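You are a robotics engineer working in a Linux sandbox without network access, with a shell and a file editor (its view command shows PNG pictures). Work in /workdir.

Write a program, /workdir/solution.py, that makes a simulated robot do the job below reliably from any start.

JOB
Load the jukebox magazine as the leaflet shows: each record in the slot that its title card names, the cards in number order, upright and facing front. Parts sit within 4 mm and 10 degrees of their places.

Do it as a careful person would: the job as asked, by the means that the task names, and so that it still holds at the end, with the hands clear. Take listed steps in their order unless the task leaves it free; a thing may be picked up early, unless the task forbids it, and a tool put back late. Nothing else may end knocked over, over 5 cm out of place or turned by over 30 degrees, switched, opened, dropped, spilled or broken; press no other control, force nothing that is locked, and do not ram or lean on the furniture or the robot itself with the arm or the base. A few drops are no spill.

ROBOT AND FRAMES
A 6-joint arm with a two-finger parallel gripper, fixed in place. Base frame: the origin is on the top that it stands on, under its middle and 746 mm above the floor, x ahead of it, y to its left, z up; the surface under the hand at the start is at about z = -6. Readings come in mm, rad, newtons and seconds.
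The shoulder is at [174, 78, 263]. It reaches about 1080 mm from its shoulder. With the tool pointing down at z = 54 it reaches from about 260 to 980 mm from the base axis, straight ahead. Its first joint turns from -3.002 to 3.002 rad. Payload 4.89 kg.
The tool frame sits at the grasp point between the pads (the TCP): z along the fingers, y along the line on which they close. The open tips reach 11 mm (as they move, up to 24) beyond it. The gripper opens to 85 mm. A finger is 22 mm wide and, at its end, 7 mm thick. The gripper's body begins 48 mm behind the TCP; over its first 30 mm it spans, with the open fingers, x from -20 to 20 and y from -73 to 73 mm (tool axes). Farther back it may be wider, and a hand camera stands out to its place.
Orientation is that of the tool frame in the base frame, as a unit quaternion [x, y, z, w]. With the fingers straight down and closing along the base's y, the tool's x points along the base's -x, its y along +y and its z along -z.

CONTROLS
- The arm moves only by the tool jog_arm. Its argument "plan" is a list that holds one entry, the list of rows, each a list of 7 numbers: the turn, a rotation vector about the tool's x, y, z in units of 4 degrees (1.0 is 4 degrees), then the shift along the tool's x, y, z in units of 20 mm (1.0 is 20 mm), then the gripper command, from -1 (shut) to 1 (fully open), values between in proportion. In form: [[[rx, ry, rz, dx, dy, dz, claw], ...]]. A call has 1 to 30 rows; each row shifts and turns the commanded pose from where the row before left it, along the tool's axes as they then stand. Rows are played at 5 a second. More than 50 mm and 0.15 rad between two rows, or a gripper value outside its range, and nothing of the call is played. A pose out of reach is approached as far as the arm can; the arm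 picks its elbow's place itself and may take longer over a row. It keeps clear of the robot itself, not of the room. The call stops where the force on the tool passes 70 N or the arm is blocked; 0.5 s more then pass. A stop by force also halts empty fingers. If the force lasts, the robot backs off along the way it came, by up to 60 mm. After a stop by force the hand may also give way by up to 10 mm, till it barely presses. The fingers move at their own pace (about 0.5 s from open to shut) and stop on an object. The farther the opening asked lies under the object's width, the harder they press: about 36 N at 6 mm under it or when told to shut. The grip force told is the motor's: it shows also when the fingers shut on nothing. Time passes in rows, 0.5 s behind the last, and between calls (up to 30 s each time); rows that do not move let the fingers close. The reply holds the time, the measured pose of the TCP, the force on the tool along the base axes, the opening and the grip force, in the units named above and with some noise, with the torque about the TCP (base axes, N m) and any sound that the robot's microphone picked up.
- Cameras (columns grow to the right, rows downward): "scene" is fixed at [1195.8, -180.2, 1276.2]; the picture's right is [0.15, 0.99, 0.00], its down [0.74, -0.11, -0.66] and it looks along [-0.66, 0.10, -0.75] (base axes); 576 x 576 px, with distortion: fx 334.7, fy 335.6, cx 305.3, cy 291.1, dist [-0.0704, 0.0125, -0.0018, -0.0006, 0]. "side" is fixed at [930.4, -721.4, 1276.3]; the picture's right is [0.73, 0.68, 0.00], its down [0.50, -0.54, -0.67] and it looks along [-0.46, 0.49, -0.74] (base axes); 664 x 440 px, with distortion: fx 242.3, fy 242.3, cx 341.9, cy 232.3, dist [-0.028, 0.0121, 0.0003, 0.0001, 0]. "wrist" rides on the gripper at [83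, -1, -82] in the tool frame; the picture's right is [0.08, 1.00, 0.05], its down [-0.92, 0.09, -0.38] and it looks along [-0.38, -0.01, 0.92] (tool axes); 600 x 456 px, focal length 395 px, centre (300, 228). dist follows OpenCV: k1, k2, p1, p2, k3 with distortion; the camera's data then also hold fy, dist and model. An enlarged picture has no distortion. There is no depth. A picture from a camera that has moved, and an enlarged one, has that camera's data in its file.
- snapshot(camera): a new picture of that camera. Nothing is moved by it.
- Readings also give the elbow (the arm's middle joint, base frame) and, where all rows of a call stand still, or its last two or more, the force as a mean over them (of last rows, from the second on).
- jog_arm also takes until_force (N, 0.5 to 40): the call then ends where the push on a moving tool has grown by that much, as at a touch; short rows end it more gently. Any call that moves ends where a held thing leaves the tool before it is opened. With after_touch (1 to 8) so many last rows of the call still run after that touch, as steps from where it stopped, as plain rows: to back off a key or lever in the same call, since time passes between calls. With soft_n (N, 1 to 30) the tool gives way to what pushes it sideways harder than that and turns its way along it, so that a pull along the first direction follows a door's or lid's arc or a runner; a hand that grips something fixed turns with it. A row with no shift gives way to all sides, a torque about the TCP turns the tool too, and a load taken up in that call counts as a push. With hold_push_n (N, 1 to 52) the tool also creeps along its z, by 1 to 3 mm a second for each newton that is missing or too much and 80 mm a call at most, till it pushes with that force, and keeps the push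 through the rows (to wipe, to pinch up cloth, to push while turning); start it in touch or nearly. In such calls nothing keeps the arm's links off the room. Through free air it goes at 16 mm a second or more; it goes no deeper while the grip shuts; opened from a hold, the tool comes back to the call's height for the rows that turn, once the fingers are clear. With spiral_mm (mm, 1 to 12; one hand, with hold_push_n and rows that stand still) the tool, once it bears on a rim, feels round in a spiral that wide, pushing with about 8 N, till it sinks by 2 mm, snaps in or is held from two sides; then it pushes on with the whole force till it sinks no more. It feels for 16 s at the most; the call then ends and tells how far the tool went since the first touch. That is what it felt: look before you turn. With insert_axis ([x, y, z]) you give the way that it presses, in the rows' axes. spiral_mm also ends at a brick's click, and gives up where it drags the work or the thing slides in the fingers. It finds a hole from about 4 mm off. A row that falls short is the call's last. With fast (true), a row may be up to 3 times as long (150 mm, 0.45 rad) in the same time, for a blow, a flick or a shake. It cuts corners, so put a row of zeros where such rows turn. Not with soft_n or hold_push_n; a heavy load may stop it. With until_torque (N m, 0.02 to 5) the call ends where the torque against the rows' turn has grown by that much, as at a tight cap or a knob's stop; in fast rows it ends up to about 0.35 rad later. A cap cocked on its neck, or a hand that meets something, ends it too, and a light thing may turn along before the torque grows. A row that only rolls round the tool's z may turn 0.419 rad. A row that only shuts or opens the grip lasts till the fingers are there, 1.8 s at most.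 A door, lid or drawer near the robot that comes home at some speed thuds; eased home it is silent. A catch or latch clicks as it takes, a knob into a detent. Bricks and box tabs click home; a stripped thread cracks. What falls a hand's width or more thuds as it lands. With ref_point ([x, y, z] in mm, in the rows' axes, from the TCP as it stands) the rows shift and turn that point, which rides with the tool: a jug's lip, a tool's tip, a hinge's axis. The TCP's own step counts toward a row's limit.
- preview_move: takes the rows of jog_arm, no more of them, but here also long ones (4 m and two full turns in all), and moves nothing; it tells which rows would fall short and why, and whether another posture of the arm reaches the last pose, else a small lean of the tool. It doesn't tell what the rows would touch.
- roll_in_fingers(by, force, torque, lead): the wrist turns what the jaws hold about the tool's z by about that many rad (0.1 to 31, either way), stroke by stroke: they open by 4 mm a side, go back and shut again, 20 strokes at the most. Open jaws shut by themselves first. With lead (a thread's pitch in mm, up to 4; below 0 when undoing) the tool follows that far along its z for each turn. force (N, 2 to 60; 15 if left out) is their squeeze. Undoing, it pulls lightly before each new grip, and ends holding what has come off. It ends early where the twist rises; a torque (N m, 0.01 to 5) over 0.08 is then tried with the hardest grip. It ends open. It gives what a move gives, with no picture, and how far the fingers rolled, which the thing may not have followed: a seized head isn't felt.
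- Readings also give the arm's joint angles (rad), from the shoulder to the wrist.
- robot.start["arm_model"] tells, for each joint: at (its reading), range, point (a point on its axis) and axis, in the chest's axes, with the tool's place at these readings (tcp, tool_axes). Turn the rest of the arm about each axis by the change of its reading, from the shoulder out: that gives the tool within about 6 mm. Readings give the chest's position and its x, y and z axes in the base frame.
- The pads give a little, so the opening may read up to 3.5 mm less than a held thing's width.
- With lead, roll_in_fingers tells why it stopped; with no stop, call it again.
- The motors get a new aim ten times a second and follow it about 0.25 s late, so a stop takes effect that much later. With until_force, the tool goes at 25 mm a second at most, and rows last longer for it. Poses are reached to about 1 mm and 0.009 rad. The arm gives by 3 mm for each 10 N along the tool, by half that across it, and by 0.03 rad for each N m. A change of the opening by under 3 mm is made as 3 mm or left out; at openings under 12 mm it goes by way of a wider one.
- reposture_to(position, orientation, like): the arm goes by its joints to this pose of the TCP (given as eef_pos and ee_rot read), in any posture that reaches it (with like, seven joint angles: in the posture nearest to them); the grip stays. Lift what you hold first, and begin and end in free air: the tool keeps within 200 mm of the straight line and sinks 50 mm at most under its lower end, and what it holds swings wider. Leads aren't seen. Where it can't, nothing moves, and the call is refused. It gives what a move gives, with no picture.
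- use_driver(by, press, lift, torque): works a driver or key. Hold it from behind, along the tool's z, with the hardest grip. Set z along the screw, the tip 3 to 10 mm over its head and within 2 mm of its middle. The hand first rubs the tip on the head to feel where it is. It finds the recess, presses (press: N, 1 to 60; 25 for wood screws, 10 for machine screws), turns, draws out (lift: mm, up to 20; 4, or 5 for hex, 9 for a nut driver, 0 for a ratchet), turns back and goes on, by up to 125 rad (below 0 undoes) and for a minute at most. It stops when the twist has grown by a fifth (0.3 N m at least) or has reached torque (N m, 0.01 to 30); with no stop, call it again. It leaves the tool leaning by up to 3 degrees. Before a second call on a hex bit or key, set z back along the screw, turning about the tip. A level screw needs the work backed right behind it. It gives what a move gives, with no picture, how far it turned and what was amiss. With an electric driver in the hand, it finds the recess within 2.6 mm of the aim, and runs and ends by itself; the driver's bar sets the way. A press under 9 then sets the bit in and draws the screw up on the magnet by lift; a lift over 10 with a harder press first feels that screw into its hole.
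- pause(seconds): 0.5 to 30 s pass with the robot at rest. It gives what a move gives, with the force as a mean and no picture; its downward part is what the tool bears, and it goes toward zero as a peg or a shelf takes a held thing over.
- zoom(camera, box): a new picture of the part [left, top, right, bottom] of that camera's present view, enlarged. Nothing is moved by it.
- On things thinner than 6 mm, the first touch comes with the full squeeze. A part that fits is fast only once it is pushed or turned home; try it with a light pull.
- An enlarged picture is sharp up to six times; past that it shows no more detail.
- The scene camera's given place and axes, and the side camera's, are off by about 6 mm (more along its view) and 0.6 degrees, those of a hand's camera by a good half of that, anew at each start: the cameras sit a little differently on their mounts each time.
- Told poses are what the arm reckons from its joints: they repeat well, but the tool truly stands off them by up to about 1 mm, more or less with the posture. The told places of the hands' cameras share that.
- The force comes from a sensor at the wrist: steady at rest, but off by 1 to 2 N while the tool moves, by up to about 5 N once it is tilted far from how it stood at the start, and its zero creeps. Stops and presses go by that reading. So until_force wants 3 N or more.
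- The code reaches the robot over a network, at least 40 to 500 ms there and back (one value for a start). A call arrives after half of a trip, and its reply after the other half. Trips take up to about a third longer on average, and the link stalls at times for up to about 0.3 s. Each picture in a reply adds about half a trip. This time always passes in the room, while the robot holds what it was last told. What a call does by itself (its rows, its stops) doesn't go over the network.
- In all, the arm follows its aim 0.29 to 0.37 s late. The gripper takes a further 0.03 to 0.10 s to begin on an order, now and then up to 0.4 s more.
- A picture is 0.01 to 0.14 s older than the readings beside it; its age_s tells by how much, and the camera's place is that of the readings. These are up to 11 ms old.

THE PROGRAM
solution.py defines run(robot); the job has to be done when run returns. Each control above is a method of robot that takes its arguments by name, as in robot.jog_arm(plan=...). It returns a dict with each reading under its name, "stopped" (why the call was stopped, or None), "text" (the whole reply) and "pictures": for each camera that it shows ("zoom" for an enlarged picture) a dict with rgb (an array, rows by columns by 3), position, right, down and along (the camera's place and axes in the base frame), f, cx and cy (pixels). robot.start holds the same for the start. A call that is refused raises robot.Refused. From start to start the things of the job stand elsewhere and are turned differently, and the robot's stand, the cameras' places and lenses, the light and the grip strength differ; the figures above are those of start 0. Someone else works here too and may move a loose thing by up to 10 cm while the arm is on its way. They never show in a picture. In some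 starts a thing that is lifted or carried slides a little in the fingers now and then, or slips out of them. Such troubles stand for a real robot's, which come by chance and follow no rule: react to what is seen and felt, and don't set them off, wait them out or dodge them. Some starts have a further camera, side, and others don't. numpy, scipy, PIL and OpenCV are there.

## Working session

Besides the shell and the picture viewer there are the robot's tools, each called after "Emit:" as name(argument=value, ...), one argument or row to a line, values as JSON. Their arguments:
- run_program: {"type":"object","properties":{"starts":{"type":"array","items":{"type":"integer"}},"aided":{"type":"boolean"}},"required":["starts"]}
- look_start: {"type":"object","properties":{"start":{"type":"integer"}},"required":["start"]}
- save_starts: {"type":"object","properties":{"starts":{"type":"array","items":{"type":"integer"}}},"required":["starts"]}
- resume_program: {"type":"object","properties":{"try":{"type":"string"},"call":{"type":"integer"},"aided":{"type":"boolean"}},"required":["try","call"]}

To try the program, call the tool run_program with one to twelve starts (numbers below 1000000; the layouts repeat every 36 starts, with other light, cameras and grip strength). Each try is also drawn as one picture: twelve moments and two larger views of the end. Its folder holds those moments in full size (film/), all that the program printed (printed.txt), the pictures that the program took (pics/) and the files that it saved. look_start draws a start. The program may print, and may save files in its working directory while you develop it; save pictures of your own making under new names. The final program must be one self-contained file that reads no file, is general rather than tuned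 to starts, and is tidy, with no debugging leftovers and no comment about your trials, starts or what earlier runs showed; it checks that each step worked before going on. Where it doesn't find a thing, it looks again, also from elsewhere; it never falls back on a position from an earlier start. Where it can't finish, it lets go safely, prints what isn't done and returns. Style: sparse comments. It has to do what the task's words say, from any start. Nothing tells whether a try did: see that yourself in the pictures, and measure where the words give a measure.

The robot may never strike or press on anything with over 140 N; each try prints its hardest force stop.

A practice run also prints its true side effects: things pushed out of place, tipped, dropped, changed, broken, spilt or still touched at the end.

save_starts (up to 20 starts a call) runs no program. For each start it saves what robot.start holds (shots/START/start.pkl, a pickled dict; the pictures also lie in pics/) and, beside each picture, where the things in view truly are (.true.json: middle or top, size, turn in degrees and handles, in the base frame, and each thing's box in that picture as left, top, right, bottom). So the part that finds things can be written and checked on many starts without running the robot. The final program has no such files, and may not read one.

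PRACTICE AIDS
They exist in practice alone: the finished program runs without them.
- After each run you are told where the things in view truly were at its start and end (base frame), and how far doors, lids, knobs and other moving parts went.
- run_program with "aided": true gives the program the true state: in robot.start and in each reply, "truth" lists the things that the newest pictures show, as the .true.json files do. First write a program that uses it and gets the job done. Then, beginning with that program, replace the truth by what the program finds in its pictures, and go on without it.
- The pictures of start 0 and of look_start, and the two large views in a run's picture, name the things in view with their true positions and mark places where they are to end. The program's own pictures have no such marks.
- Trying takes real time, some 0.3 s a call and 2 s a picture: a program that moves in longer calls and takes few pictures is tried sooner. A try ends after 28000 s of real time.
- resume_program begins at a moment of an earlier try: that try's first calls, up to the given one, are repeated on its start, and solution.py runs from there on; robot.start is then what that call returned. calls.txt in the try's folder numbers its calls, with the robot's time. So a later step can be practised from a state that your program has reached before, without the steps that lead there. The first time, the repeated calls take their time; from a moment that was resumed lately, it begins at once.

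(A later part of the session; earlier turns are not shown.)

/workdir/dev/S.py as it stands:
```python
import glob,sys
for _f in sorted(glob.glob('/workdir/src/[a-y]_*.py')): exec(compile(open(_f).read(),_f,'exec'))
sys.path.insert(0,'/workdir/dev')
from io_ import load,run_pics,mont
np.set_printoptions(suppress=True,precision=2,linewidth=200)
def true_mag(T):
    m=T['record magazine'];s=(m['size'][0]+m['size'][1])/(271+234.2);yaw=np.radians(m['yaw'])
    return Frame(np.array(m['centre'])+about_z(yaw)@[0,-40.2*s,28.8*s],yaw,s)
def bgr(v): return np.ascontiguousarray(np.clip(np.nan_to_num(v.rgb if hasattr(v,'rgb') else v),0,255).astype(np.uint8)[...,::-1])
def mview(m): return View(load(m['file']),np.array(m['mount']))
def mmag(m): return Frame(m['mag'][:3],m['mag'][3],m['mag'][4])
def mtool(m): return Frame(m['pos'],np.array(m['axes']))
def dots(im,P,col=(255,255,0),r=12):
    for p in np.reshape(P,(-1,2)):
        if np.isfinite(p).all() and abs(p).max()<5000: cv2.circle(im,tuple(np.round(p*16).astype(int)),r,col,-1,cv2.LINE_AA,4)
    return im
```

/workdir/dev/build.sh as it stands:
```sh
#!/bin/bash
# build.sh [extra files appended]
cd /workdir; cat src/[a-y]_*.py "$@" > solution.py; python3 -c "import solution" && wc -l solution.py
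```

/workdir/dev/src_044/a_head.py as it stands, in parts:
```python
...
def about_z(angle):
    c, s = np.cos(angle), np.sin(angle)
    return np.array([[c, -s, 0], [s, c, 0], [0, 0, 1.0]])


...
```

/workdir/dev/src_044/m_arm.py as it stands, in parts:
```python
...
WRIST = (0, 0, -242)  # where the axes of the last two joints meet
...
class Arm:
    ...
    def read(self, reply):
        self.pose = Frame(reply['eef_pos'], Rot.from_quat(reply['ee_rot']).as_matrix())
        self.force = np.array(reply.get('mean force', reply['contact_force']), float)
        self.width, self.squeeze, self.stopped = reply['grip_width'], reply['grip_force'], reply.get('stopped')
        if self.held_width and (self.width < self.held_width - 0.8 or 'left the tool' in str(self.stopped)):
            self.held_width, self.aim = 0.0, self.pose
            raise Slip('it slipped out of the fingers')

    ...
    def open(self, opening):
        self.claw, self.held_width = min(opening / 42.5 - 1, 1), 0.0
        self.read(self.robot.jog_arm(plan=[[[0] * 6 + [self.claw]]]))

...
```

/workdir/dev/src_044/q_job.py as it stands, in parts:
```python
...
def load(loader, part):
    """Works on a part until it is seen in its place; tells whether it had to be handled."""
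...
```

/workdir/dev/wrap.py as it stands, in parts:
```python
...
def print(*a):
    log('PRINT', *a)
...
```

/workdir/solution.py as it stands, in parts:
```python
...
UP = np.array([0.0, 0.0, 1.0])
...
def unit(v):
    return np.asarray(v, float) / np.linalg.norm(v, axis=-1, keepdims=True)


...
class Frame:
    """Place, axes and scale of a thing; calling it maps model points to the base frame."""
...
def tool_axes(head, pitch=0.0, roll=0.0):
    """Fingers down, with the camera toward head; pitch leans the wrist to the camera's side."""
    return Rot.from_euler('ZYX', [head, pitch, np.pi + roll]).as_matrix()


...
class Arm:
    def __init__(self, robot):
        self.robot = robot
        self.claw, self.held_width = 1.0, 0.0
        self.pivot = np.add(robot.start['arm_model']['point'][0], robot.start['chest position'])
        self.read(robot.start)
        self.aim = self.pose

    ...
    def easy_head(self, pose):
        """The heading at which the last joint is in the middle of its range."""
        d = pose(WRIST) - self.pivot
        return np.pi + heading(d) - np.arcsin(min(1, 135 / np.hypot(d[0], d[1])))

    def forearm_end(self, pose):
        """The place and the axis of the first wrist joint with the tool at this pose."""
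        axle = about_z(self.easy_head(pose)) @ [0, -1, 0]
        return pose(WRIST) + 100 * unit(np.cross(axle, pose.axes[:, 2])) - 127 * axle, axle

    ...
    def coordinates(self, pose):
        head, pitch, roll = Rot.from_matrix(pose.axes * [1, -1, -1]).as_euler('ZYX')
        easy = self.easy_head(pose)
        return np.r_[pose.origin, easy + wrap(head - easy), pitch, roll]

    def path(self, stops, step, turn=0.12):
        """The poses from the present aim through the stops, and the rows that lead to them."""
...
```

View /tmp/end44.png

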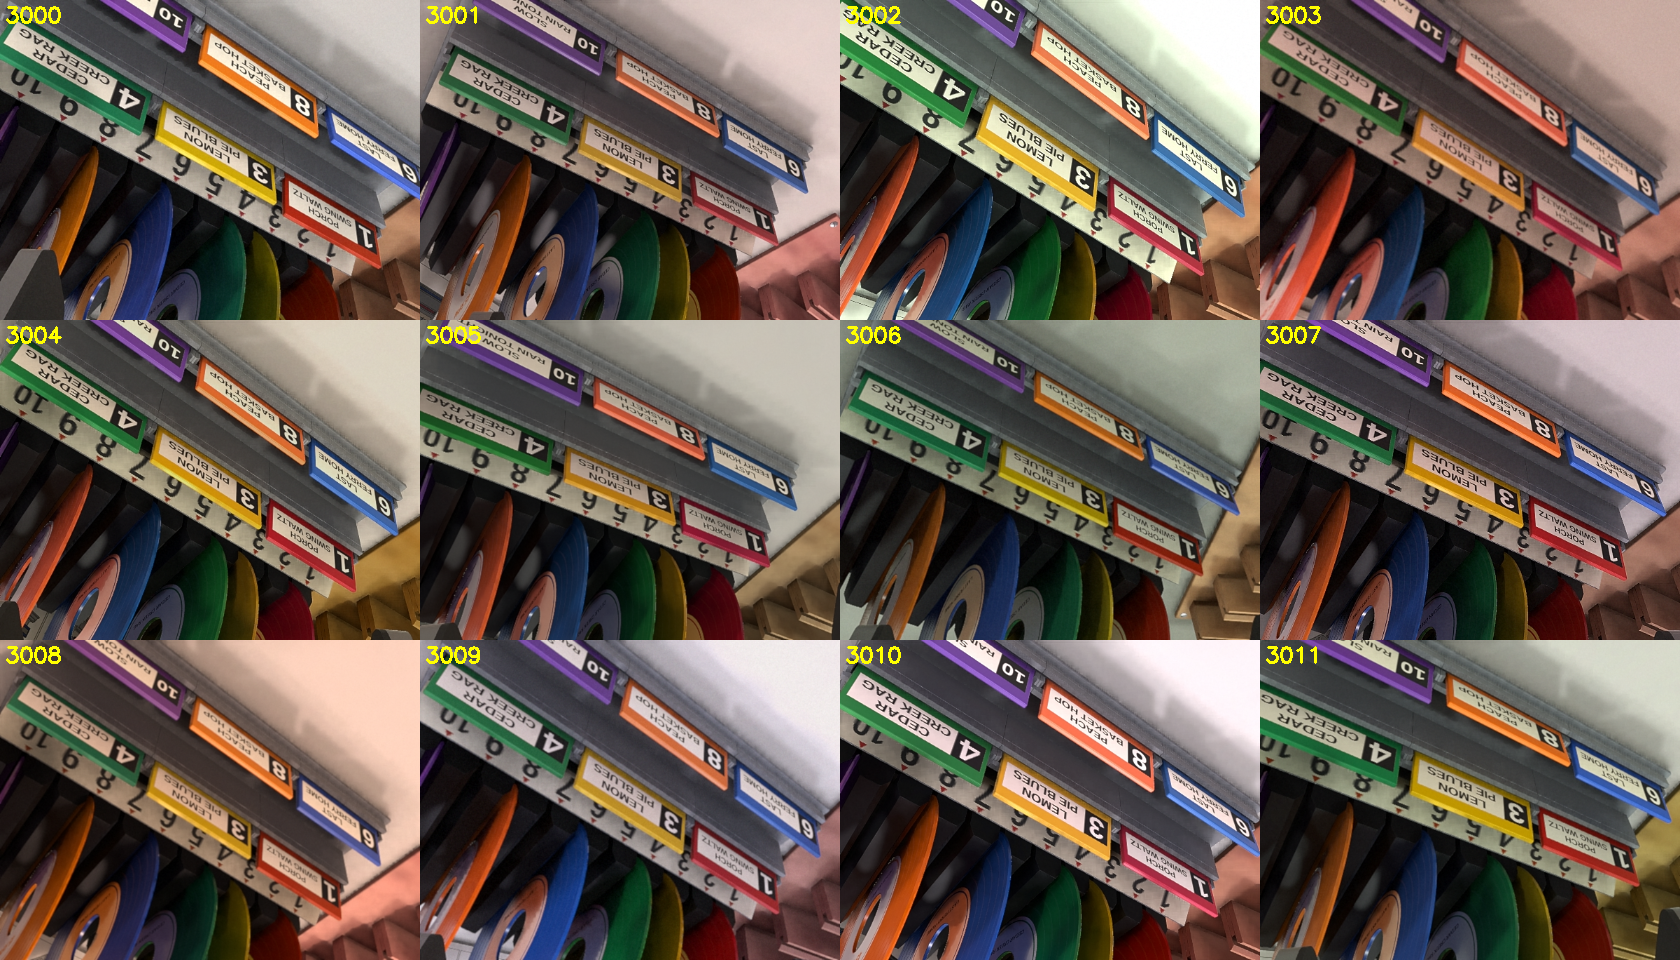

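Emit:
run_program(
  starts=[2026,3012,3013,3014,3015,3016,3017,3018,3019,3020,3021,3022],
)

```text
start 2026: the program ran to its end; ended at 809 s after 481 calls; force stops 0; side effects: none; picture: runs/045_start2026/film.png
truly, at the start (base frame, mm): red record middle [351.0, -768.0, 102.0], turned -91.0 degrees; red title card middle [327.0, -264.0, 27.0], turned 89.0 degrees; yellow record middle [432.0, -790.0, 102.0], turned 89.0 degrees; yellow title card middle [440.0, -162.0, 27.0], turned 89.0 degrees; green record middle [232.0, -735.0, 102.0], turned 89.0 degrees; green title card middle [382.0, -266.0, 27.0], turned 89.0 degrees; blue record middle [311.0, -757.0, 102.0], turned -91.0 degrees; blue title card middle [329.0, -160.0, 27.0], turned 89.0 degrees; orange record middle [272.0, -746.0, 102.0], turned 89.0 degrees; orange title card middle [384.0, -161.0, 27.0], turned 89.0 degrees; purple record middle [391.0, -779.0, 102.0], turned 89.0 degrees; purple title card middle [437.0, -267.0, 27.0], turned 89.0 degrees; magazine leaflet middle [68.0, -466.0, 139.0], turned 80.0 degrees
truly, at the end (base frame, mm): red record middle [304.0, -590.0, 102.0], turned -177.0 degrees; red title card middle [415.0, -565.0, 53.0], turned 93.0 degrees; yellow record middle [302.0, -541.0, 102.0], turned 3.0 degrees; yellow title card middle [412.0, -476.0, 53.0], turned 93.0 degrees; green record middle [301.0, -516.0, 102.0], turned 3.0 degrees; green title card middle [405.0, -387.0, 53.0], turned 93.0 degrees; blue record middle [298.0, -469.0, 102.0], turned -177.0 degrees; blue title card middle [456.0, -563.0, 29.0], turned 93.0 degrees; orange record middle [296.0, -421.0, 102.0], turned 3.0 degrees; orange title card middle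 [450.0, -473.0, 29.0], turned 93.0 degrees; purple record middle [293.0, -373.0, 102.0], turned 3.0 degrees; purple title card middle [446.0, -386.0, 29.0], turned 93.0 degrees; record magazine middle [345.0, -479.0, 32.0], turned 93.0 degrees
green card: it slipped out of the fingers

start 3012: the program ran to its end; ended at 998 s after 584 calls; force stops 1, the hardest at 70 N; side effects: none; picture: runs/045_start3012/film.png
truly, at the start (base frame, mm): red record middle [685.0, -194.0, 98.0], turned 141.0 degrees; red title card middle [305.0, 120.0, 23.0], turned 141.0 degrees; yellow record middle [784.0, -119.0, 98.0], turned 141.0 degrees; yellow title card middle [293.0, 271.0, 23.0], turned 141.0 degrees; green record middle [620.0, -243.0, 98.0], turned 141.0 degrees; green title card middle [340.0, 163.0, 23.0], turned 141.0 degrees; blue record middle [719.0, -168.0, 98.0], turned 141.0 degrees; blue title card middle [225.0, 186.0, 23.0], turned 141.0 degrees; orange record middle [653.0, -218.0, 98.0], turned 141.0 degrees; orange title card middle [259.0, 228.0, 23.0], turned 141.0 degrees; purple record middle [751.0, -144.0, 98.0], turned 141.0 degrees; purple title card middle [374.0, 206.0, 23.0], turned 141.0 degrees; record magazine middle [498.0, -13.0, 28.0], turned 135.0 degrees
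truly, at the end (base frame, mm): red record middle [542.0, -121.0, 98.0], turned 45.0 degrees; red title card middle [607.0, -28.0, 49.0], turned 135.0 degrees; yellow record middle [510.0, -89.0, 97.0], turned 45.0 degrees; yellow title card middle [543.0, 33.0, 49.0], turned 135.0 degrees; green record middle [492.0, -72.0, 98.0], turned 45.0 degrees; green title card middle [482.0, 94.0, 49.0], turned 135.0 degrees; blue record middle [457.0, -36.0, 98.0], turned 45.0 degrees; blue title card middle [634.0, -1.0, 26.0], turned 135.0 degrees; orange record middle [423.0, -3.0, 98.0], turned 45.0 degrees; orange title card middle [572.0, 63.0, 25.0], turned 135.0 degrees; purple record middle [390.0, 30.0, 98.0], turned 45.0 degrees; purple title card middle [509.0, 123.0, 26.0], turned 135.0 degrees; record magazine middle [498.0, -13.0, 28.0], turned 135.0 degrees
green record: it slipped out of the fingers
green card: it had shifted in the fingers
purple card: it slipped out of the fingers

start 3013: the program ran to its end; ended at 585 s after 398 calls; force stops 0; side effects: none; picture: runs/045_start3013/film.png
truly, at the start (base frame, mm): red record middle [775.0, -376.0, 94.0], turned 134.0 degrees; red title card middle [437.0, -13.0, 24.0], turned 134.0 degrees; yellow record middle [877.0, -318.0, 94.0], turned 134.0 degrees; yellow title card middle [444.0, 130.0, 24.0], turned 134.0 degrees; green record middle [708.0, -414.0, 94.0], turned 134.0 degrees; green title card middle [475.0, 23.0, 24.0], turned 134.0 degrees; blue record middle [810.0, -356.0, 94.0], turned 134.0 degrees; blue title card middle [369.0, 58.0, 24.0], turned 134.0 degrees; orange record middle [742.0, -395.0, 94.0], turned 134.0 degrees; orange title card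 middle [407.0, 94.0, 24.0], turned 134.0 degrees; purple record middle [844.0, -337.0, 94.0], turned 134.0 degrees; purple title card middle [512.0, 59.0, 24.0], turned 134.0 degrees; magazine leaflet middle [427.0, -338.0, 132.0], turned 135.0 degrees; record magazine middle [607.0, -177.0, 28.0], turned 132.0 degrees
truly, at the end (base frame, mm): red record middle [643.0, -281.0, 94.0], turned 42.0 degrees; red title card middle [710.0, -197.0, 48.0], turned 132.0 degrees; yellow record middle [614.0, -249.0, 94.0], turned 42.0 degrees; yellow title card middle [654.0, -135.0, 48.0], turned 132.0 degrees; green record middle [597.0, -230.0, 94.0], turned 42.0 degrees; green title card middle [599.0, -73.0, 48.0], turned 132.0 degrees; blue record middle [567.0, -196.0, 94.0], turned 42.0 degrees; blue title card middle [737.0, -173.0, 25.0], turned 132.0 degrees; orange record middle [538.0, -165.0, 94.0], turned 42.0 degrees; orange title card middle [681.0, -111.0, 25.0], turned 132.0 degrees; purple record middle [507.0, -130.0, 94.0], turned 42.0 degrees; purple title card middle [626.0, -49.0, 25.0], turned 132.0 degrees; record magazine middle [607.0, -177.0, 28.0], turned 132.0 degrees; magazine leaflet middle [427.0, -338.0, 132.0], turned 135.0 degrees

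start 3014: the program ran to its end; ended at 674 s after 401 calls; force stops 0; side effects: none; picture: runs/045_start3014/film.png
truly, at the start (base frame, mm): red record middle [688.0, -459.0, 93.0], turned 129.0 degrees; red title card middle [380.0, -68.0, 23.0], turned 129.0 degrees; yellow record middle [792.0, -410.0, 93.0], turned 129.0 degrees; yellow title card middle [399.0, 72.0, 23.0], turned 129.0 degrees; green record middle [618.0, -491.0, 93.0], turned 129.0 degrees; green title card middle [420.0, -36.0, 23.0], turned 129.0 degrees; blue record middle [722.0, -443.0, 93.0], turned 129.0 degrees; blue title card middle [319.0, 7.0, 23.0], turned 129.0 degrees; orange record middle [653.0, -475.0, 93.0], turned 129.0 degrees; orange title card middle [359.0, 39.0, 23.0], turned 129.0 degrees; purple record middle [757.0, -426.0, 93.0], turned 129.0 degrees; purple title card middle [460.0, -4.0, 23.0], turned 129.0 degrees; record magazine middle [540.0, -239.0, 28.0], turned 124.0 degrees
truly, at the end (base frame, mm): red record middle [560.0, -345.0, 93.0], turned 34.0 degrees; red title card middle [636.0, -273.0, 47.0], turned 124.0 degrees; yellow record middle [536.0, -310.0, 92.0], turned 34.0 degrees; yellow title card middle [590.0, -206.0, 47.0], turned 124.0 degrees; green record middle [522.0, -290.0, 92.0], turned 34.0 degrees; green title card middle [545.0, -137.0, 47.0], turned 124.0 degrees; blue record middle [498.0, -254.0, 92.0], turned 34.0 degrees; blue title card middle [669.0, -251.0, 25.0], turned 124.0 degrees; orange record middle [473.0, -218.0, 93.0], turned 34.0 degrees; orange title card middle [622.0, -183.0, 25.0], turned 124.0 degrees; purple record middle [448.0, -181.0, 92.0], turned 34.0 degrees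; purple title card middle [575.0, -117.0, 25.0], turned 124.0 degrees; record magazine middle [540.0, -239.0, 28.0], turned 124.0 degrees

start 3015: the program ran to its end; ended at 902 s after 541 calls; force stops 0; side effects: none; picture: runs/045_start3015/film.png
truly, at the start (base frame, mm): red record middle [803.0, 311.0, 91.0], turned -180.0 degrees; red title card middle [309.0, 314.0, 18.0], turned -180.0 degrees; yellow record middle [832.0, 429.0, 91.0], turned -180.0 degrees; yellow title card middle [206.0, 422.0, 18.0], turned -180.0 degrees; green record middle [783.0, 232.0, 91.0], turned -180.0 degrees; green title card middle [308.0, 368.0, 18.0], turned -180.0 degrees; blue record middle [812.0, 351.0, 91.0], turned -180.0 degrees; blue title card middle [206.0, 314.0, 18.0], turned -180.0 degrees; orange record middle [793.0, 272.0, 91.0], turned -180.0 degrees; orange title card middle [206.0, 368.0, 18.0], turned -180.0 degrees; purple record middle [822.0, 391.0, 91.0], turned -180.0 degrees; purple title card middle [308.0, 423.0, 18.0], turned -180.0 degrees; record magazine middle [544.0, 339.0, 23.0], turned 172.0 degrees; magazine leaflet middle [520.0, 52.0, 119.0], turned -172.0 degrees
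truly, at the end (base frame, mm): red record middle [645.0, 279.0, 91.0], turned 82.0 degrees; red title card middle [640.0, 390.0, 43.0], turned 172.0 degrees; yellow record middle [599.0, 286.0, 91.0], turned 82.0 degrees; yellow title card middle [554.0, 404.0, 43.0], turned 172.0 degrees; green record middle [573.0, 289.0, 91.0], turned 82.0 degrees; green title card middle [468.0, 417.0, 43.0], turned 172.0 degrees; blue record middle [526.0, 296.0, 91.0], turned 81.0 degrees; blue title card middle [646.0, 429.0, 20.0], turned 172.0 degrees; orange record middle [479.0, 303.0, 91.0], turned 82.0 degrees; orange title card middle [560.0, 441.0, 20.0], turned 172.0 degrees; purple record middle [433.0, 310.0, 91.0], turned 82.0 degrees; purple title card middle [474.0, 454.0, 20.0], turned 172.0 degrees; record magazine middle [544.0, 339.0, 23.0], turned 172.0 degrees
purple card: it slipped out of the fingers
purple card: it slipped out of the fingers

start 3016: the program ran to its end; ended at 722 s after 431 calls; force stops 0; side effects: none; picture: runs/045_start3016/film.png
truly, at the start (base frame, mm): red record middle [235.0, -835.0, 97.0], turned 86.0 degrees; red title card middle [276.0, -345.0, 21.0], turned 86.0 degrees; yellow record middle [355.0, -875.0, 97.0], turned 86.0 degrees; yellow title card middle [397.0, -248.0, 21.0], turned 86.0 degrees; green record middle [155.0, -808.0, 97.0], turned 86.0 degrees; green title card middle [332.0, -349.0, 21.0], turned 86.0 degrees; blue record middle [275.0, -848.0, 97.0], turned 86.0 degrees; blue title card middle [284.0, -239.0, 21.0], turned 86.0 degrees; orange record middle [195.0, -822.0, 97.0], turned 86.0 degrees; orange title card middle [341.0, -243.0, 21.0], turned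 86.0 degrees; purple record middle [315.0, -862.0, 97.0], turned 86.0 degrees; purple title card middle [388.0, -354.0, 21.0], turned 86.0 degrees
truly, at the end (base frame, mm): red record middle [226.0, -676.0, 97.0], turned -4.0 degrees; red title card middle [342.0, -663.0, 47.0], turned 86.0 degrees; yellow record middle [230.0, -625.0, 97.0], turned -4.0 degrees; yellow title card middle [347.0, -574.0, 47.0], turned 86.0 degrees; green record middle [232.0, -602.0, 96.0], turned -4.0 degrees; green title card middle [354.0, -484.0, 47.0], turned 86.0 degrees; blue record middle [236.0, -552.0, 97.0], turned -4.0 degrees; blue title card middle [383.0, -666.0, 23.0], turned 86.0 degrees; orange record middle [239.0, -504.0, 97.0], turned -4.0 degrees; orange title card middle [388.0, -577.0, 23.0], turned 86.0 degrees; purple record middle [243.0, -455.0, 97.0], turned -4.0 degrees; purple title card middle [395.0, -487.0, 23.0], turned 86.0 degrees; record magazine middle [281.0, -568.0, 26.0], turned 86.0 degrees
red card: it slipped out of the fingers

start 3017: the program ran to its end; ended at 617 s after 397 calls; force stops 0; side effects: none; picture: runs/045_start3017/film.png
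truly, at the start (base frame, mm): red record middle [766.0, -369.0, 104.0], turned 134.0 degrees; red title card middle [427.0, -17.0, 24.0], turned 134.0 degrees; yellow record middle [880.0, -304.0, 104.0], turned 134.0 degrees; yellow title card middle [433.0, 144.0, 24.0], turned 134.0 degrees; green record middle [690.0, -414.0, 104.0], turned 134.0 degrees; green title card middle [469.0, 24.0, 24.0], turned 134.0 degrees; blue record middle [804.0, -348.0, 104.0], turned 134.0 degrees; blue title card middle [349.0, 62.0, 24.0], turned 134.0 degrees; orange record middle [728.0, -391.0, 104.0], turned 134.0 degrees; orange title card middle [391.0, 103.0, 24.0], turned 134.0 degrees; purple record middle [842.0, -326.0, 104.0], turned 134.0 degrees; purple title card middle [511.0, 65.0, 24.0], turned 134.0 degrees; magazine leaflet middle [384.0, -360.0, 126.0], turned 143.0 degrees; record magazine middle [600.0, -158.0, 30.0], turned 128.0 degrees
truly, at the end (base frame, mm): red record middle [632.0, -279.0, 104.0], turned 38.0 degrees; red title card middle [712.0, -190.0, 52.0], turned 128.0 degrees; yellow record middle [601.0, -239.0, 104.0], turned 38.0 degrees; yellow title card middle [655.0, -115.0, 52.0], turned 128.0 degrees; green record middle [585.0, -218.0, 104.0], turned 38.0 degrees; green title card middle [600.0, -40.0, 52.0], turned 128.0 degrees; blue record middle [554.0, -179.0, 104.0], turned 38.0 degrees; blue title card middle [746.0, -164.0, 27.0], turned 128.0 degrees; orange record middle [521.0, -135.0, 104.0], turned 38.0 degrees; orange title card middle [689.0, -90.0, 27.0], turned 128.0 degrees; purple record middle [492.0, -97.0, 104.0], turned 38.0 degrees; purple title card middle [632.0, -15.0, 27.0], turned 128.0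 degrees; record magazine middle [600.0, -158.0, 30.0], turned 128.0 degrees

start 3018: the program ran to its end; ended at 587 s after 393 calls; force stops 0; side effects: none; picture: runs/045_start3018/film.png
truly, at the start (base frame, mm): red record middle [335.0, -773.0, 99.0], turned 94.0 degrees; red title card middle [309.0, -281.0, 23.0], turned 94.0 degrees; yellow record middle [459.0, -796.0, 99.0], turned 94.0 degrees; yellow title card middle [414.0, -169.0, 23.0], turned 94.0 degrees; green record middle [252.0, -757.0, 99.0], turned 94.0 degrees; green title card middle [364.0, -278.0, 23.0], turned 94.0 degrees; blue record middle [376.0, -780.0, 99.0], turned 94.0 degrees; blue title card middle [302.0, -176.0, 23.0], turned 94.0 degrees; orange record middle [293.0, -765.0, 99.0], turned 94.0 degrees; orange title card middle [358.0, -172.0, 23.0], turned 94.0 degrees; purple record middle [418.0, -788.0, 99.0], turned 94.0 degrees; purple title card middle [420.0, -274.0, 23.0], turned 94.0 degrees; record magazine middle [333.0, -502.0, 28.0], turned 94.0 degrees
truly, at the end (base frame, mm): red record middle [295.0, -613.0, 99.0], turned 4.0 degrees; red title card middle [407.0, -587.0, 50.0], turned 94.0 degrees; yellow record middle [292.0, -568.0, 99.0], turned 4.0 degrees; yellow title card middle [400.0, -497.0, 50.0], turned 94.0 degrees; green record middle [290.0, -540.0, 99.0], turned 4.0 degrees; green title card middle [395.0, -408.0, 50.0], turned 94.0 degrees; blue record middle [286.0, -495.0, 99.0], turned 4.0 degrees; blue title card middle [446.0, -584.0, 25.0], turned 94.0 degrees; orange record middle [283.0, -444.0, 99.0], turned 4.0 degrees; orange title card middle [442.0, -495.0, 25.0], turned 94.0 degrees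; purple record middle [279.0, -396.0, 99.0], turned 4.0 degrees; purple title card middle [434.0, -405.0, 25.0], turned 94.0 degrees; record magazine middle [333.0, -502.0, 28.0], turned 94.0 degrees

start 3019: the program ran to its end; ended at 2582 s after 1632 calls; force stops 1, the hardest at 108 N; side effects: none; picture: runs/045_start3019/film.png
truly, at the start (base frame, mm): red record middle [722.0, -442.0, 105.0], turned 130.0 degrees; red title card middle [413.0, -61.0, 28.0], turned 130.0 degrees; yellow record middle [838.0, -387.0, 105.0], turned 130.0 degrees; yellow title card middle [432.0, 94.0, 28.0], turned 130.0 degrees; green record middle [645.0, -479.0, 105.0], turned 130.0 degrees; green title card middle [457.0, -25.0, 28.0], turned 130.0 degrees; blue record middle [761.0, -424.0, 105.0], turned 130.0 degrees; blue title card middle [344.0, 22.0, 28.0], turned 130.0 degrees; orange record middle [683.0, -461.0, 105.0], turned 130.0 degrees; orange title card middle [388.0, 58.0, 28.0], turned 130.0 degrees; purple record middle [800.0, -405.0, 105.0], turned 130.0 degrees; purple title card middle [500.0, 11.0, 28.0], turned 130.0 degrees; record magazine middle [567.0, -218.0, 33.0], turned 122.0 degrees
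truly, at the end (base frame, mm): red record middle [586.0, -337.0, 105.0], turned 32.0 degrees; red title card middle [309.0, 107.0, 5.0], turned 130.0 degrees; yellow record middle [560.0, -296.0, 105.0], turned 32.0 degrees; yellow title card middle [624.0, -183.0, 55.0], turned 122.0 degrees; green record middle [547.0, -275.0, 104.0], turned 32.0 degrees; green title card middle [576.0, -106.0, 55.0], turned 122.0 degrees; blue record middle [520.0, -233.0, 105.0], turned 32.0 degrees; blue title card middle [709.0, -237.0, 30.0], turned 122.0 degrees; orange record middle [495.0, -192.0, 105.0], turned 32.0 degrees; orange title card middle [659.0, -160.0, 30.0], turned 122.0 degrees; purple record middle [468.0, -148.0, 105.0], turned 32.0 degrees; purple title card middle [611.0, -84.0, 30.0], turned 122.0 degrees; record magazine middle [567.0, -218.0, 33.0], turned 122.0 degrees; magazine leaflet middle [302.0, -368.0, 143.0], turned 134.0 degrees
the arm did not get there (out of reach)
blue card: the arm did not get there (out of reach)
blue card: the arm did not get there (out of reach)
blue card: the arm did not get there (out of reach)
blue card: the arm did not get there (out of reach)
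blue card: the arm did not get there (out of reach)
blue card: the arm did not get there (out of reach)
blue card: the arm did not get there (out of reach)
blue card: the arm did not get there (out of reach)
blue card: the arm did not get there (out of reach)
blue card: the arm did not get there (out of reach)
blue card: the arm did not get there (out of reach)
blue card: the arm did not get there (out of reach)
orange card: the arm did not get there (out of reach)
orange card: the arm did not get there (out of reach)
orange card: the arm did not get there (out of reach)
orange card: the arm did not get there (out of reach)
orange card: the arm did not get there (out of reach)
orange card: the arm did not get there (out of reach)
orange card: the arm did not get there (out of reach)
orange card: the arm did not get there (out of reach)
orange card: the arm did not get there (out of reach)
orange card: the arm did not get there (out of reach)
orange card: the arm did not get there (out of reach)
orange card: the arm did not get there (out of reach)
orange card: the arm did not get there (out of reach)
orange card: the arm did not get there (out of reach)
orange card: the arm did not get there (out of reach)
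orange card: the arm did not get there (out of reach)
purple card: the arm did not get there (out of reach)
purple card: the arm did not get there (out of reach)
purple card: the arm did not get there (out of reach)
purple card: the arm did not get there (out of reach)
purple card: the arm did not get there (out of reach)
purple card: the arm did not get there (out of reach)
purple card: the arm did not get there (out of reach)
purple card: the arm did not get there (out of reach)
purple card: the arm did not get there (out of reach)
purple card: the arm did not get there (out of reach)
purple card: the arm did not get there (out of reach)
purple card: the arm did not get there (out of reach)
purple card: the arm did not get there (out of reach)
purple card: the arm did not get there (out of reach)
purple card: the arm did not get there (out of reach)
purple card: the arm did not get there (out of reach)
Not done: the red card is not in its place
The hand is not clear: the arm did not get there (out of reach)

start 3020: the program ran to its end; ended at 633 s after 418 calls; force stops 0; side effects: none; picture: runs/045_start3020/film.png
truly, at the start (base frame, mm): red record middle [289.0, -749.0, 96.0], turned 86.0 degrees; red title card middle [327.0, -258.0, 22.0], turned 86.0 degrees; yellow record middle [405.0, -787.0, 96.0], turned 86.0 degrees; yellow title card middle [444.0, -162.0, 22.0], turned 86.0 degrees; green record middle [211.0, -724.0, 96.0], turned 86.0 degrees; green title card middle [382.0, -261.0, 22.0], turned 86.0 degrees; blue record middle [328.0, -762.0, 96.0], turned 86.0 degrees; blue title card middle [334.0, -154.0, 22.0], turned 86.0 degrees; orange record middle [250.0, -737.0, 96.0], turned 86.0 degrees; orange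 title card middle [389.0, -158.0, 22.0], turned 86.0 degrees; purple record middle [366.0, -775.0, 96.0], turned 86.0 degrees; purple title card middle [437.0, -265.0, 22.0], turned 86.0 degrees; magazine leaflet middle [80.0, -489.0, 118.0], turned 86.0 degrees; record magazine middle [335.0, -489.0, 27.0], turned 76.0 degrees
truly, at the end (base frame, mm): red record middle [266.0, -583.0, 96.0], turned -14.0 degrees; red title card middle [378.0, -589.0, 48.0], turned 76.0 degrees; yellow record middle [277.0, -536.0, 96.0], turned -14.0 degrees; yellow title card middle [400.0, -505.0, 48.0], turned 76.0 degrees; green record middle [283.0, -513.0, 96.0], turned -14.0 degrees; green title card middle [419.0, -420.0, 48.0], turned 76.0 degrees; blue record middle [294.0, -468.0, 96.0], turned -14.0 degrees; blue title card middle [416.0, -599.0, 24.0], turned 76.0 degrees; orange record middle [306.0, -420.0, 96.0], turned -14.0 degrees; orange title card middle [437.0, -513.0, 24.0], turned 76.0 degrees; purple record middle [317.0, -374.0, 96.0], turned -14.0 degrees; purple title card middle [458.0, -429.0, 24.0], turned 76.0 degrees; record magazine middle [335.0, -489.0, 27.0], turned 76.0 degrees

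start 3021: the program ran to its end; ended at 653 s after 393 calls; force stops 0; side effects: none; picture: runs/045_start3021/film.png
truly, at the start (base frame, mm): red record middle [747.0, -302.0, 99.0], turned 139.0 degrees; red title card middle [377.0, 19.0, 21.0], turned 139.0 degrees; yellow record middle [853.0, -227.0, 99.0], turned 139.0 degrees; yellow title card middle [370.0, 179.0, 21.0], turned 139.0 degrees; green record middle [676.0, -353.0, 99.0], turned 139.0 degrees; green title card middle [415.0, 63.0, 21.0], turned 139.0 degrees; blue record middle [783.0, -277.0, 99.0], turned 139.0 degrees; blue title card middle [294.0, 91.0, 21.0], turned 139.0 degrees; orange record middle [711.0, -328.0, 99.0], turned 139.0 degrees; orange title card middle [332.0, 135.0, 21.0], turned 139.0 degrees; purple record middle [818.0, -252.0, 99.0], turned 139.0 degrees; purple title card middle [453.0, 107.0, 21.0], turned 139.0 degrees; magazine leaflet middle [433.0, -378.0, 126.0], turned 132.0 degrees; record magazine middle [560.0, -102.0, 26.0], turned 140.0 degrees
truly, at the end (base frame, mm): red record middle [614.0, -210.0, 99.0], turned 50.0 degrees; red title card middle [677.0, -108.0, 48.0], turned 140.0 degrees; yellow record middle [577.0, -179.0, 99.0], turned 50.0 degrees; yellow title card middle [606.0, -49.0, 48.0], turned 140.0 degrees; green record middle [557.0, -162.0, 99.0], turned 50.0 degrees; green title card middle [534.0, 10.0, 48.0], turned 140.0 degrees; blue record middle [518.0, -130.0, 99.0], turned 50.0 degrees; blue title card middle [704.0, -76.0, 23.0], turned 140.0 degrees; orange record middle [482.0, -99.0, 99.0], turned 50.0 degrees; orange title card middle [633.0, -16.0, 23.0], turned 140.0 degrees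; purple record middle [443.0, -66.0, 99.0], turned 50.0 degrees; purple title card middle [561.0, 43.0, 23.0], turned 140.0 degrees; record magazine middle [560.0, -102.0, 26.0], turned 140.0 degrees

start 3022: the program ran to its end; ended at 709 s after 427 calls; force stops 0; side effects: none; picture: runs/045_start3022/film.png
truly, at the start (base frame, mm): red record middle [360.0, -797.0, 93.0], turned 94.0 degrees; red title card middle [336.0, -300.0, 23.0], turned 94.0 degrees; yellow record middle [321.0, -790.0, 93.0], turned 94.0 degrees; yellow title card middle [431.0, -198.0, 23.0], turned 94.0 degrees; green record middle [284.0, -783.0, 93.0], turned 94.0 degrees; green title card middle [386.0, -297.0, 23.0], turned 94.0 degrees; blue record middle [396.0, -804.0, 93.0], turned 94.0 degrees; blue title card middle [330.0, -204.0, 23.0], turned 94.0 degrees; orange record middle [472.0, -818.0, 93.0], turned 94.0 degrees; orange title card middle [380.0, -201.0, 23.0], turned 94.0 degrees; purple record middle [434.0, -811.0, 93.0], turned 94.0 degrees; purple title card middle [437.0, -294.0, 23.0], turned 94.0 degrees
truly, at the end (base frame, mm): red record middle [338.0, -636.0, 93.0], turned 6.0 degrees; red title card middle [438.0, -607.0, 48.0], turned 96.0 degrees; yellow record middle [334.0, -593.0, 92.0], turned 6.0 degrees; yellow title card middle [430.0, -526.0, 48.0], turned 96.0 degrees; green record middle [331.0, -569.0, 93.0], turned 6.0 degrees; green title card middle [424.0, -444.0, 48.0], turned 96.0 degrees; blue record middle [327.0, -522.0, 93.0], turned 6.0 degrees; blue title card middle [475.0, -603.0, 25.0], turned 96.0 degrees; orange record middle [323.0, -480.0, 93.0], turned 6.0 degrees; orange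 title card middle [467.0, -523.0, 25.0], turned 96.0 degrees; purple record middle [318.0, -435.0, 93.0], turned 5.0 degrees; purple title card middle [459.0, -441.0, 25.0], turned 96.0 degrees; record magazine middle [370.0, -531.0, 28.0], turned 96.0 degrees
```

```bash
cd /workdir && uniq -c runs/045_start3019/printed.txt | cut -c1-200 | head -24; grep -v "jog_arm$\|pause$\|zoom$\|preview_move$" runs/045_start3019/calls.txt | head -5; ls runs/045_start3019 runs/045_start3019/film | tr '\n' ' '
```

```text
      1 red card: it slipped out of the fingers
     14 red card: the arm did not get there (out of reach)
      1 yellow card: the arm was stopped (stopped in row 3: the force on the tool passed its limit at 108 N (the readings are from after the stop); the commanded pose is now the measured one)
      1 yellow card: it slipped out of the fingers
      1 yellow card: the fingers did not close on it
      1 purple card: it slipped out of the fingers
     15 red card: the arm did not get there (out of reach)
     16 yellow card: the arm did not get there (out of reach)
     16 green card: the arm did not get there (out of reach)
     16 blue card: the arm did not get there (out of reach)
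     16 orange card: the arm did not get there (out of reach)
     16 purple card: the arm did not get there (out of reach)
     16 red record: the arm did not get there (out of reach)
     16 yellow record: the arm did not get there (out of reach)
     16 green record: the arm did not get there (out of reach)
     16 blue record: the arm did not get there (out of reach)
     16 orange record: the arm did not get there (out of reach)
     16 purple record: the arm did not get there (out of reach)
     16 red card: the arm did not get there (out of reach)
     16 yellow card: the arm did not get there (out of reach)
     16 green card: the arm did not get there (out of reach)
     16 blue card: the arm did not get there (out of reach)
     16 orange card: the arm did not get there (out of reach)
     16 purple card: the arm did not get there (out of reach)
runs/045_start3019: calls.txt film film.png pics printed.txt solution.py  runs/045_start3019/film: 00_0s.png 01_51s.png 02_134s.png 03_222s.png 04_351s.png 05_683s.png 06_845s.png 07_1155s.png 08_1431s.png 09_1761s.png 10_2399s.png 11_2582s.png 
```

View /workdir/runs/045_start3019/film.png

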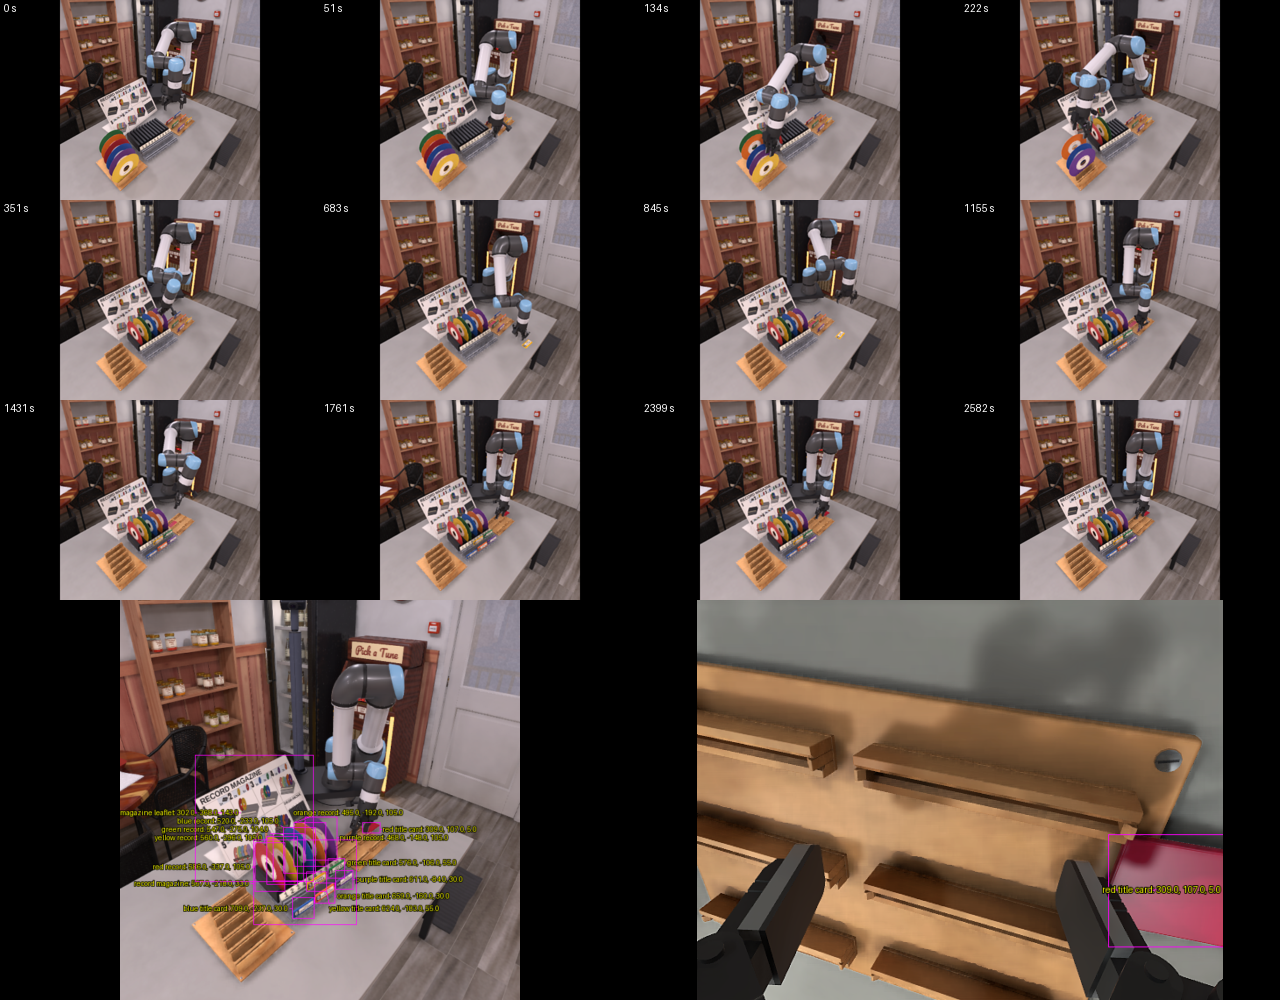

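```bash
cd /workdir && awk '$2>335 && $2<600 {printf "%s%s", ($4=="zoom"||$4=="preview_move")? " "$1":"substr($4,1,2)"@"int($2)" " : substr($4,1,1), ""}' runs/045_start3019/calls.txt; echo
```

```text
jp 166:zo@337 jjpjjjjjjp 177:zo@362 j 179:pr@365 jjp 183:zo@371 jjjjjjjjjjp 195:zo@392 jp 198:zo@396 jp 201:zo@403 jp 204:zo@413 jjjjjjjjjjjjjjjjjjjjjjjjjjjjjjjjjjjjjjjjjjjjjjjjjjjjjjjjjp 263:zo@510 jp 266:zo@514 jp 269:zo@521 jp 272:zo@532 j 274:pr@536 jjp 278:zo@541 jjjjjpjjjjjp 291:zo@566 jp 294:zo@570 jp 297:zo@576 jp 300:zo@588 j 302:pr@592 jjp 306:zo@598 
```

```bash
cd /workdir && cat > dev/expI.py <<'E'

def run(robot):
    np.set_printoptions(suppress=True, precision=2, linewidth=200)
    arm = Arm(robot); arm.claw = robot.start['grip_width'] / 42.5 - 1
    print(robot.start['text'].replace('\n', '; ')[:700]); print(arm.coordinates(arm.pose), arm.easy_head(arm.pose), np.linalg.norm(arm.forearm_end(arm.pose)[0] - arm.pivot))
    out = unit((arm.pose.origin - arm.pivot) * [1, 1, 0])
    for name, goal in [('up', arm.pose + 150 * UP), ('up, out', arm.pose + 150 * UP + 60 * out), ('upright', Frame(arm.pose.origin + 150 * UP, tool_axes(arm.pose.yaw)))]:
        print(name, robot.preview_move(plan=[arm.path([goal], 40)[1]])['text'][:420].replace('\n', '; '))
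E
dev/build.sh dev/expI.py && sed -i "s/np.add(robot.start\['arm_model'\]\['point'\]\[0\], robot.start\['chest position'\])/np.array([60,0,263.])/" solution.py
```

```text
1599 solution.py
```

Emit:
resume_program(
  try="045_start3019",
  call=212,
)

```text
start 3019: the program ran to its end; ended at 446 s after 3 calls; force stops 0; side effects: the hand isn't clear of jm card4; picture: runs/046_start3019/film.png
truly, at the start (base frame, mm): red record middle [722.0, -442.0, 105.0], turned 130.0 degrees; red title card middle [413.0, -61.0, 28.0], turned 130.0 degrees; yellow record middle [838.0, -387.0, 105.0], turned 130.0 degrees; yellow title card middle [432.0, 94.0, 28.0], turned 130.0 degrees; green record middle [645.0, -479.0, 105.0], turned 130.0 degrees; green title card middle [457.0, -25.0, 28.0], turned 130.0 degrees; blue record middle [761.0, -424.0, 105.0], turned 130.0 degrees; blue title card middle [344.0, 22.0, 28.0], turned 130.0 degrees; orange record middle [683.0, -461.0, 105.0], turned 130.0 degrees; orange title card middle [388.0, 58.0, 28.0], turned 130.0 degrees; purple record middle [800.0, -405.0, 105.0], turned 130.0 degrees; purple title card middle [500.0, 11.0, 28.0], turned 130.0 degrees; record magazine middle [567.0, -218.0, 33.0], turned 122.0 degrees
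truly, at the end (base frame, mm): red record middle [586.0, -337.0, 105.0], turned 32.0 degrees; red title card middle [429.0, -34.0, 8.0], turned 129.0 degrees; yellow record middle [560.0, -296.0, 105.0], turned 32.0 degrees; yellow title card middle [432.0, 94.0, 28.0], turned 130.0 degrees; green record middle [547.0, -275.0, 105.0], turned 32.0 degrees; green title card middle [457.0, -25.0, 28.0], turned 130.0 degrees; blue record middle [520.0, -232.0, 105.0], turned 32.0 degrees; blue title card middle [344.0, 22.0, 28.0], turned 130.0 degrees; orange record middle [494.0, -191.0, 105.0], turned 32.0 degrees; orange title card middle [388.0, 58.0, 28.0], turned 130.0 degrees; purple record middle [468.0, -149.0, 105.0], turned 32.0 degrees; purple title card middle [500.0, 11.0, 28.0], turned 130.0 degrees; record magazine middle [567.0, -218.0, 33.0], turned 122.0 degrees; magazine leaflet middle [302.0, -368.0, 143.0], turned 134.0 degrees
clock: 444.6; eef_pos: [371.1, 39.7, 36.9]; ee_rot: [0.931, 0.334, 0.05, 0.141]; contact_force: [0.2, -0.2, 0.4]; ft_torque: [0.05, 0.03, -0.03]; grip_width: 0.0; grip_force: 43.9; joint angles: [-0.15, 0.513, 0.0, 2.777, 3.515, 1.77, 2.278]; elbow: [266.9, -23.8, 633.1]; out of reach, approached as far as the arm can: row 1 (row 1: the arm would meet the robot's body; short by 29.0 mm and 0.0 rad); joints allow a turn about the tool's z of: [0.698, -5.236]; chest position: [0.1, -0.0, 262.8]; chest axes: [[1.0, 0.0, 0.0], [0.0, 1.0, 0.0], [0.0, 0.0, 1.0]]
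[371.1   39.7   36.9    0.69   0.    -0.3 ] 2.986628430436146 151.71181172119353
up would fall short: row 1, 2, 3, 4 (row 1: the arm would meet the robot's body; short by 37.0 mm and 0.0 rad; another posture of the arm reaches the last pose)
up, out every row is in reach
upright every row is in reach
```

```bash
cd /workdir && cat > dev/expI.py <<'E'

def run(robot):
    import re, json
    arm = Arm(robot); rng = np.random.default_rng(1); out = []
    for k in range(260):
        az, z = rng.uniform(-0.9, 1.1), rng.choice([rng.uniform(20, 150), rng.uniform(20, 480)])
        far = Frame(about_z(az) @ [640, 0, z], tool_axes(0)); tilt = rng.choice([0.2, 0.5, 0.75])
        axes = tool_axes(arm.easy_head(far) + rng.uniform(-2.3, 2.3), *rng.uniform(-tilt, tilt, 2))
        stops = [Frame(about_z(az) @ [r, 0, z], axes) for r in np.arange(600, 160, -18)]
        poses, rows = arm.path(stops, 600, 1.2)
        try: t = robot.preview_move(plan=[rows[:30]])['text']
        except robot.Refused: continue
        m = re.search(r'\(row (\d+): ([^;]*)', t)
        if m:
            i = int(m[1]) - 1; p = poses[i]
            out.append([i - (len(poses) - len(stops)), m[2], p.origin.tolist(), p.axes.tolist(), poses[i - 1].origin.tolist()])
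    json.dump(out, open('probe.json', 'w'))
E
dev/build.sh dev/expI.py
```

```text
1608 solution.py
```

Emit:
run_program(
  starts=[31],
  aided=true,
)

```text
start 31: the program ran to its end; ended at 108 s after 260 calls; force stops 0; side effects: none; picture: runs/047_start31/film.png
truly, at the start (base frame, mm): red record middle [722.0, -442.0, 105.0], turned 130.0 degrees; red title card middle [413.0, -61.0, 28.0], turned 130.0 degrees; yellow record middle [838.0, -387.0, 105.0], turned 130.0 degrees; yellow title card middle [432.0, 94.0, 28.0], turned 130.0 degrees; green record middle [645.0, -479.0, 105.0], turned 130.0 degrees; green title card middle [457.0, -25.0, 28.0], turned 130.0 degrees; blue record middle [761.0, -424.0, 105.0], turned 130.0 degrees; blue title card middle [344.0, 22.0, 28.0], turned 130.0 degrees; orange record middle [683.0, -461.0, 105.0], turned 130.0 degrees; orange title card middle [388.0, 58.0, 28.0], turned 130.0 degrees; purple record middle [799.0, -405.0, 105.0], turned 130.0 degrees; purple title card middle [500.0, 11.0, 28.0], turned 130.0 degrees
truly, at the end (base frame, mm): red record middle [722.0, -442.0, 105.0], turned 130.0 degrees; red title card middle [413.0, -61.0, 28.0], turned 130.0 degrees; yellow record middle [838.0, -387.0, 105.0], turned 130.0 degrees; yellow title card middle [432.0, 94.0, 28.0], turned 130.0 degrees; green record middle [645.0, -479.0, 105.0], turned 130.0 degrees; green title card middle [457.0, -25.0, 28.0], turned 130.0 degrees; blue record middle [761.0, -424.0, 105.0], turned 130.0 degrees; blue title card middle [344.0, 22.0, 28.0], turned 130.0 degrees; orange record middle [683.0, -461.0, 105.0], turned 130.0 degrees; orange title card middle [388.0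, 58.0, 28.0], turned 130.0 degrees; purple record middle [799.0, -405.0, 105.0], turned 130.0 degrees; purple title card middle [500.0, 11.0, 28.0], turned 130.0 degrees
```

```bash
cd /workdir && dev/build.sh && cat > dev/t29.py <<'E'
exec(open('/workdir/dev/off.py').read())
import collections
a=Arm.__new__(Arm); a.pivot=np.array([60,0,263.]); P=json.load(open(glob.glob('runs/047_*/probe.json')[0]))
print(collections.Counter((p[0]>0,p[1]) for p in P))
im=np.full((700,1500,3),255,np.uint8)
for k in range(3):
    for r in range(0,500,50): cv2.line(im,(500*k+r,0),(500*k+r,700),(220,)*3 if r else (0,0,0))
for z in range(-200,501,100): cv2.line(im,(0,500-z),(1500,500-z),(220,)*3 if z else (0,0,0))
for i,why,o,x,prev in P:
    if i<=0: continue
    for q,col in ((o,(0,0,255) if 'body' in why else (255,0,0)),(prev,(0,170,0))):
        f=Frame(q,np.array(x))
        for k,w in enumerate((a.forearm_end(f)[0],f(WRIST),f.origin)):
            d=w-a.pivot; cv2.circle(im,(int(500*k+np.hypot(*d[:2])),int(500-d[2])),3,col,-1)
cv2.imwrite('/tmp/t29.png',im)
E
python3 dev/t29.py
```

```text
1591 solution.py
Counter({(True, "the arm would meet the robot's body"): 226, (True, "the arm can't take that pose from this posture"): 16, (True, 'joint 6 at its end (1 is at the shoulder)'): 3})
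```

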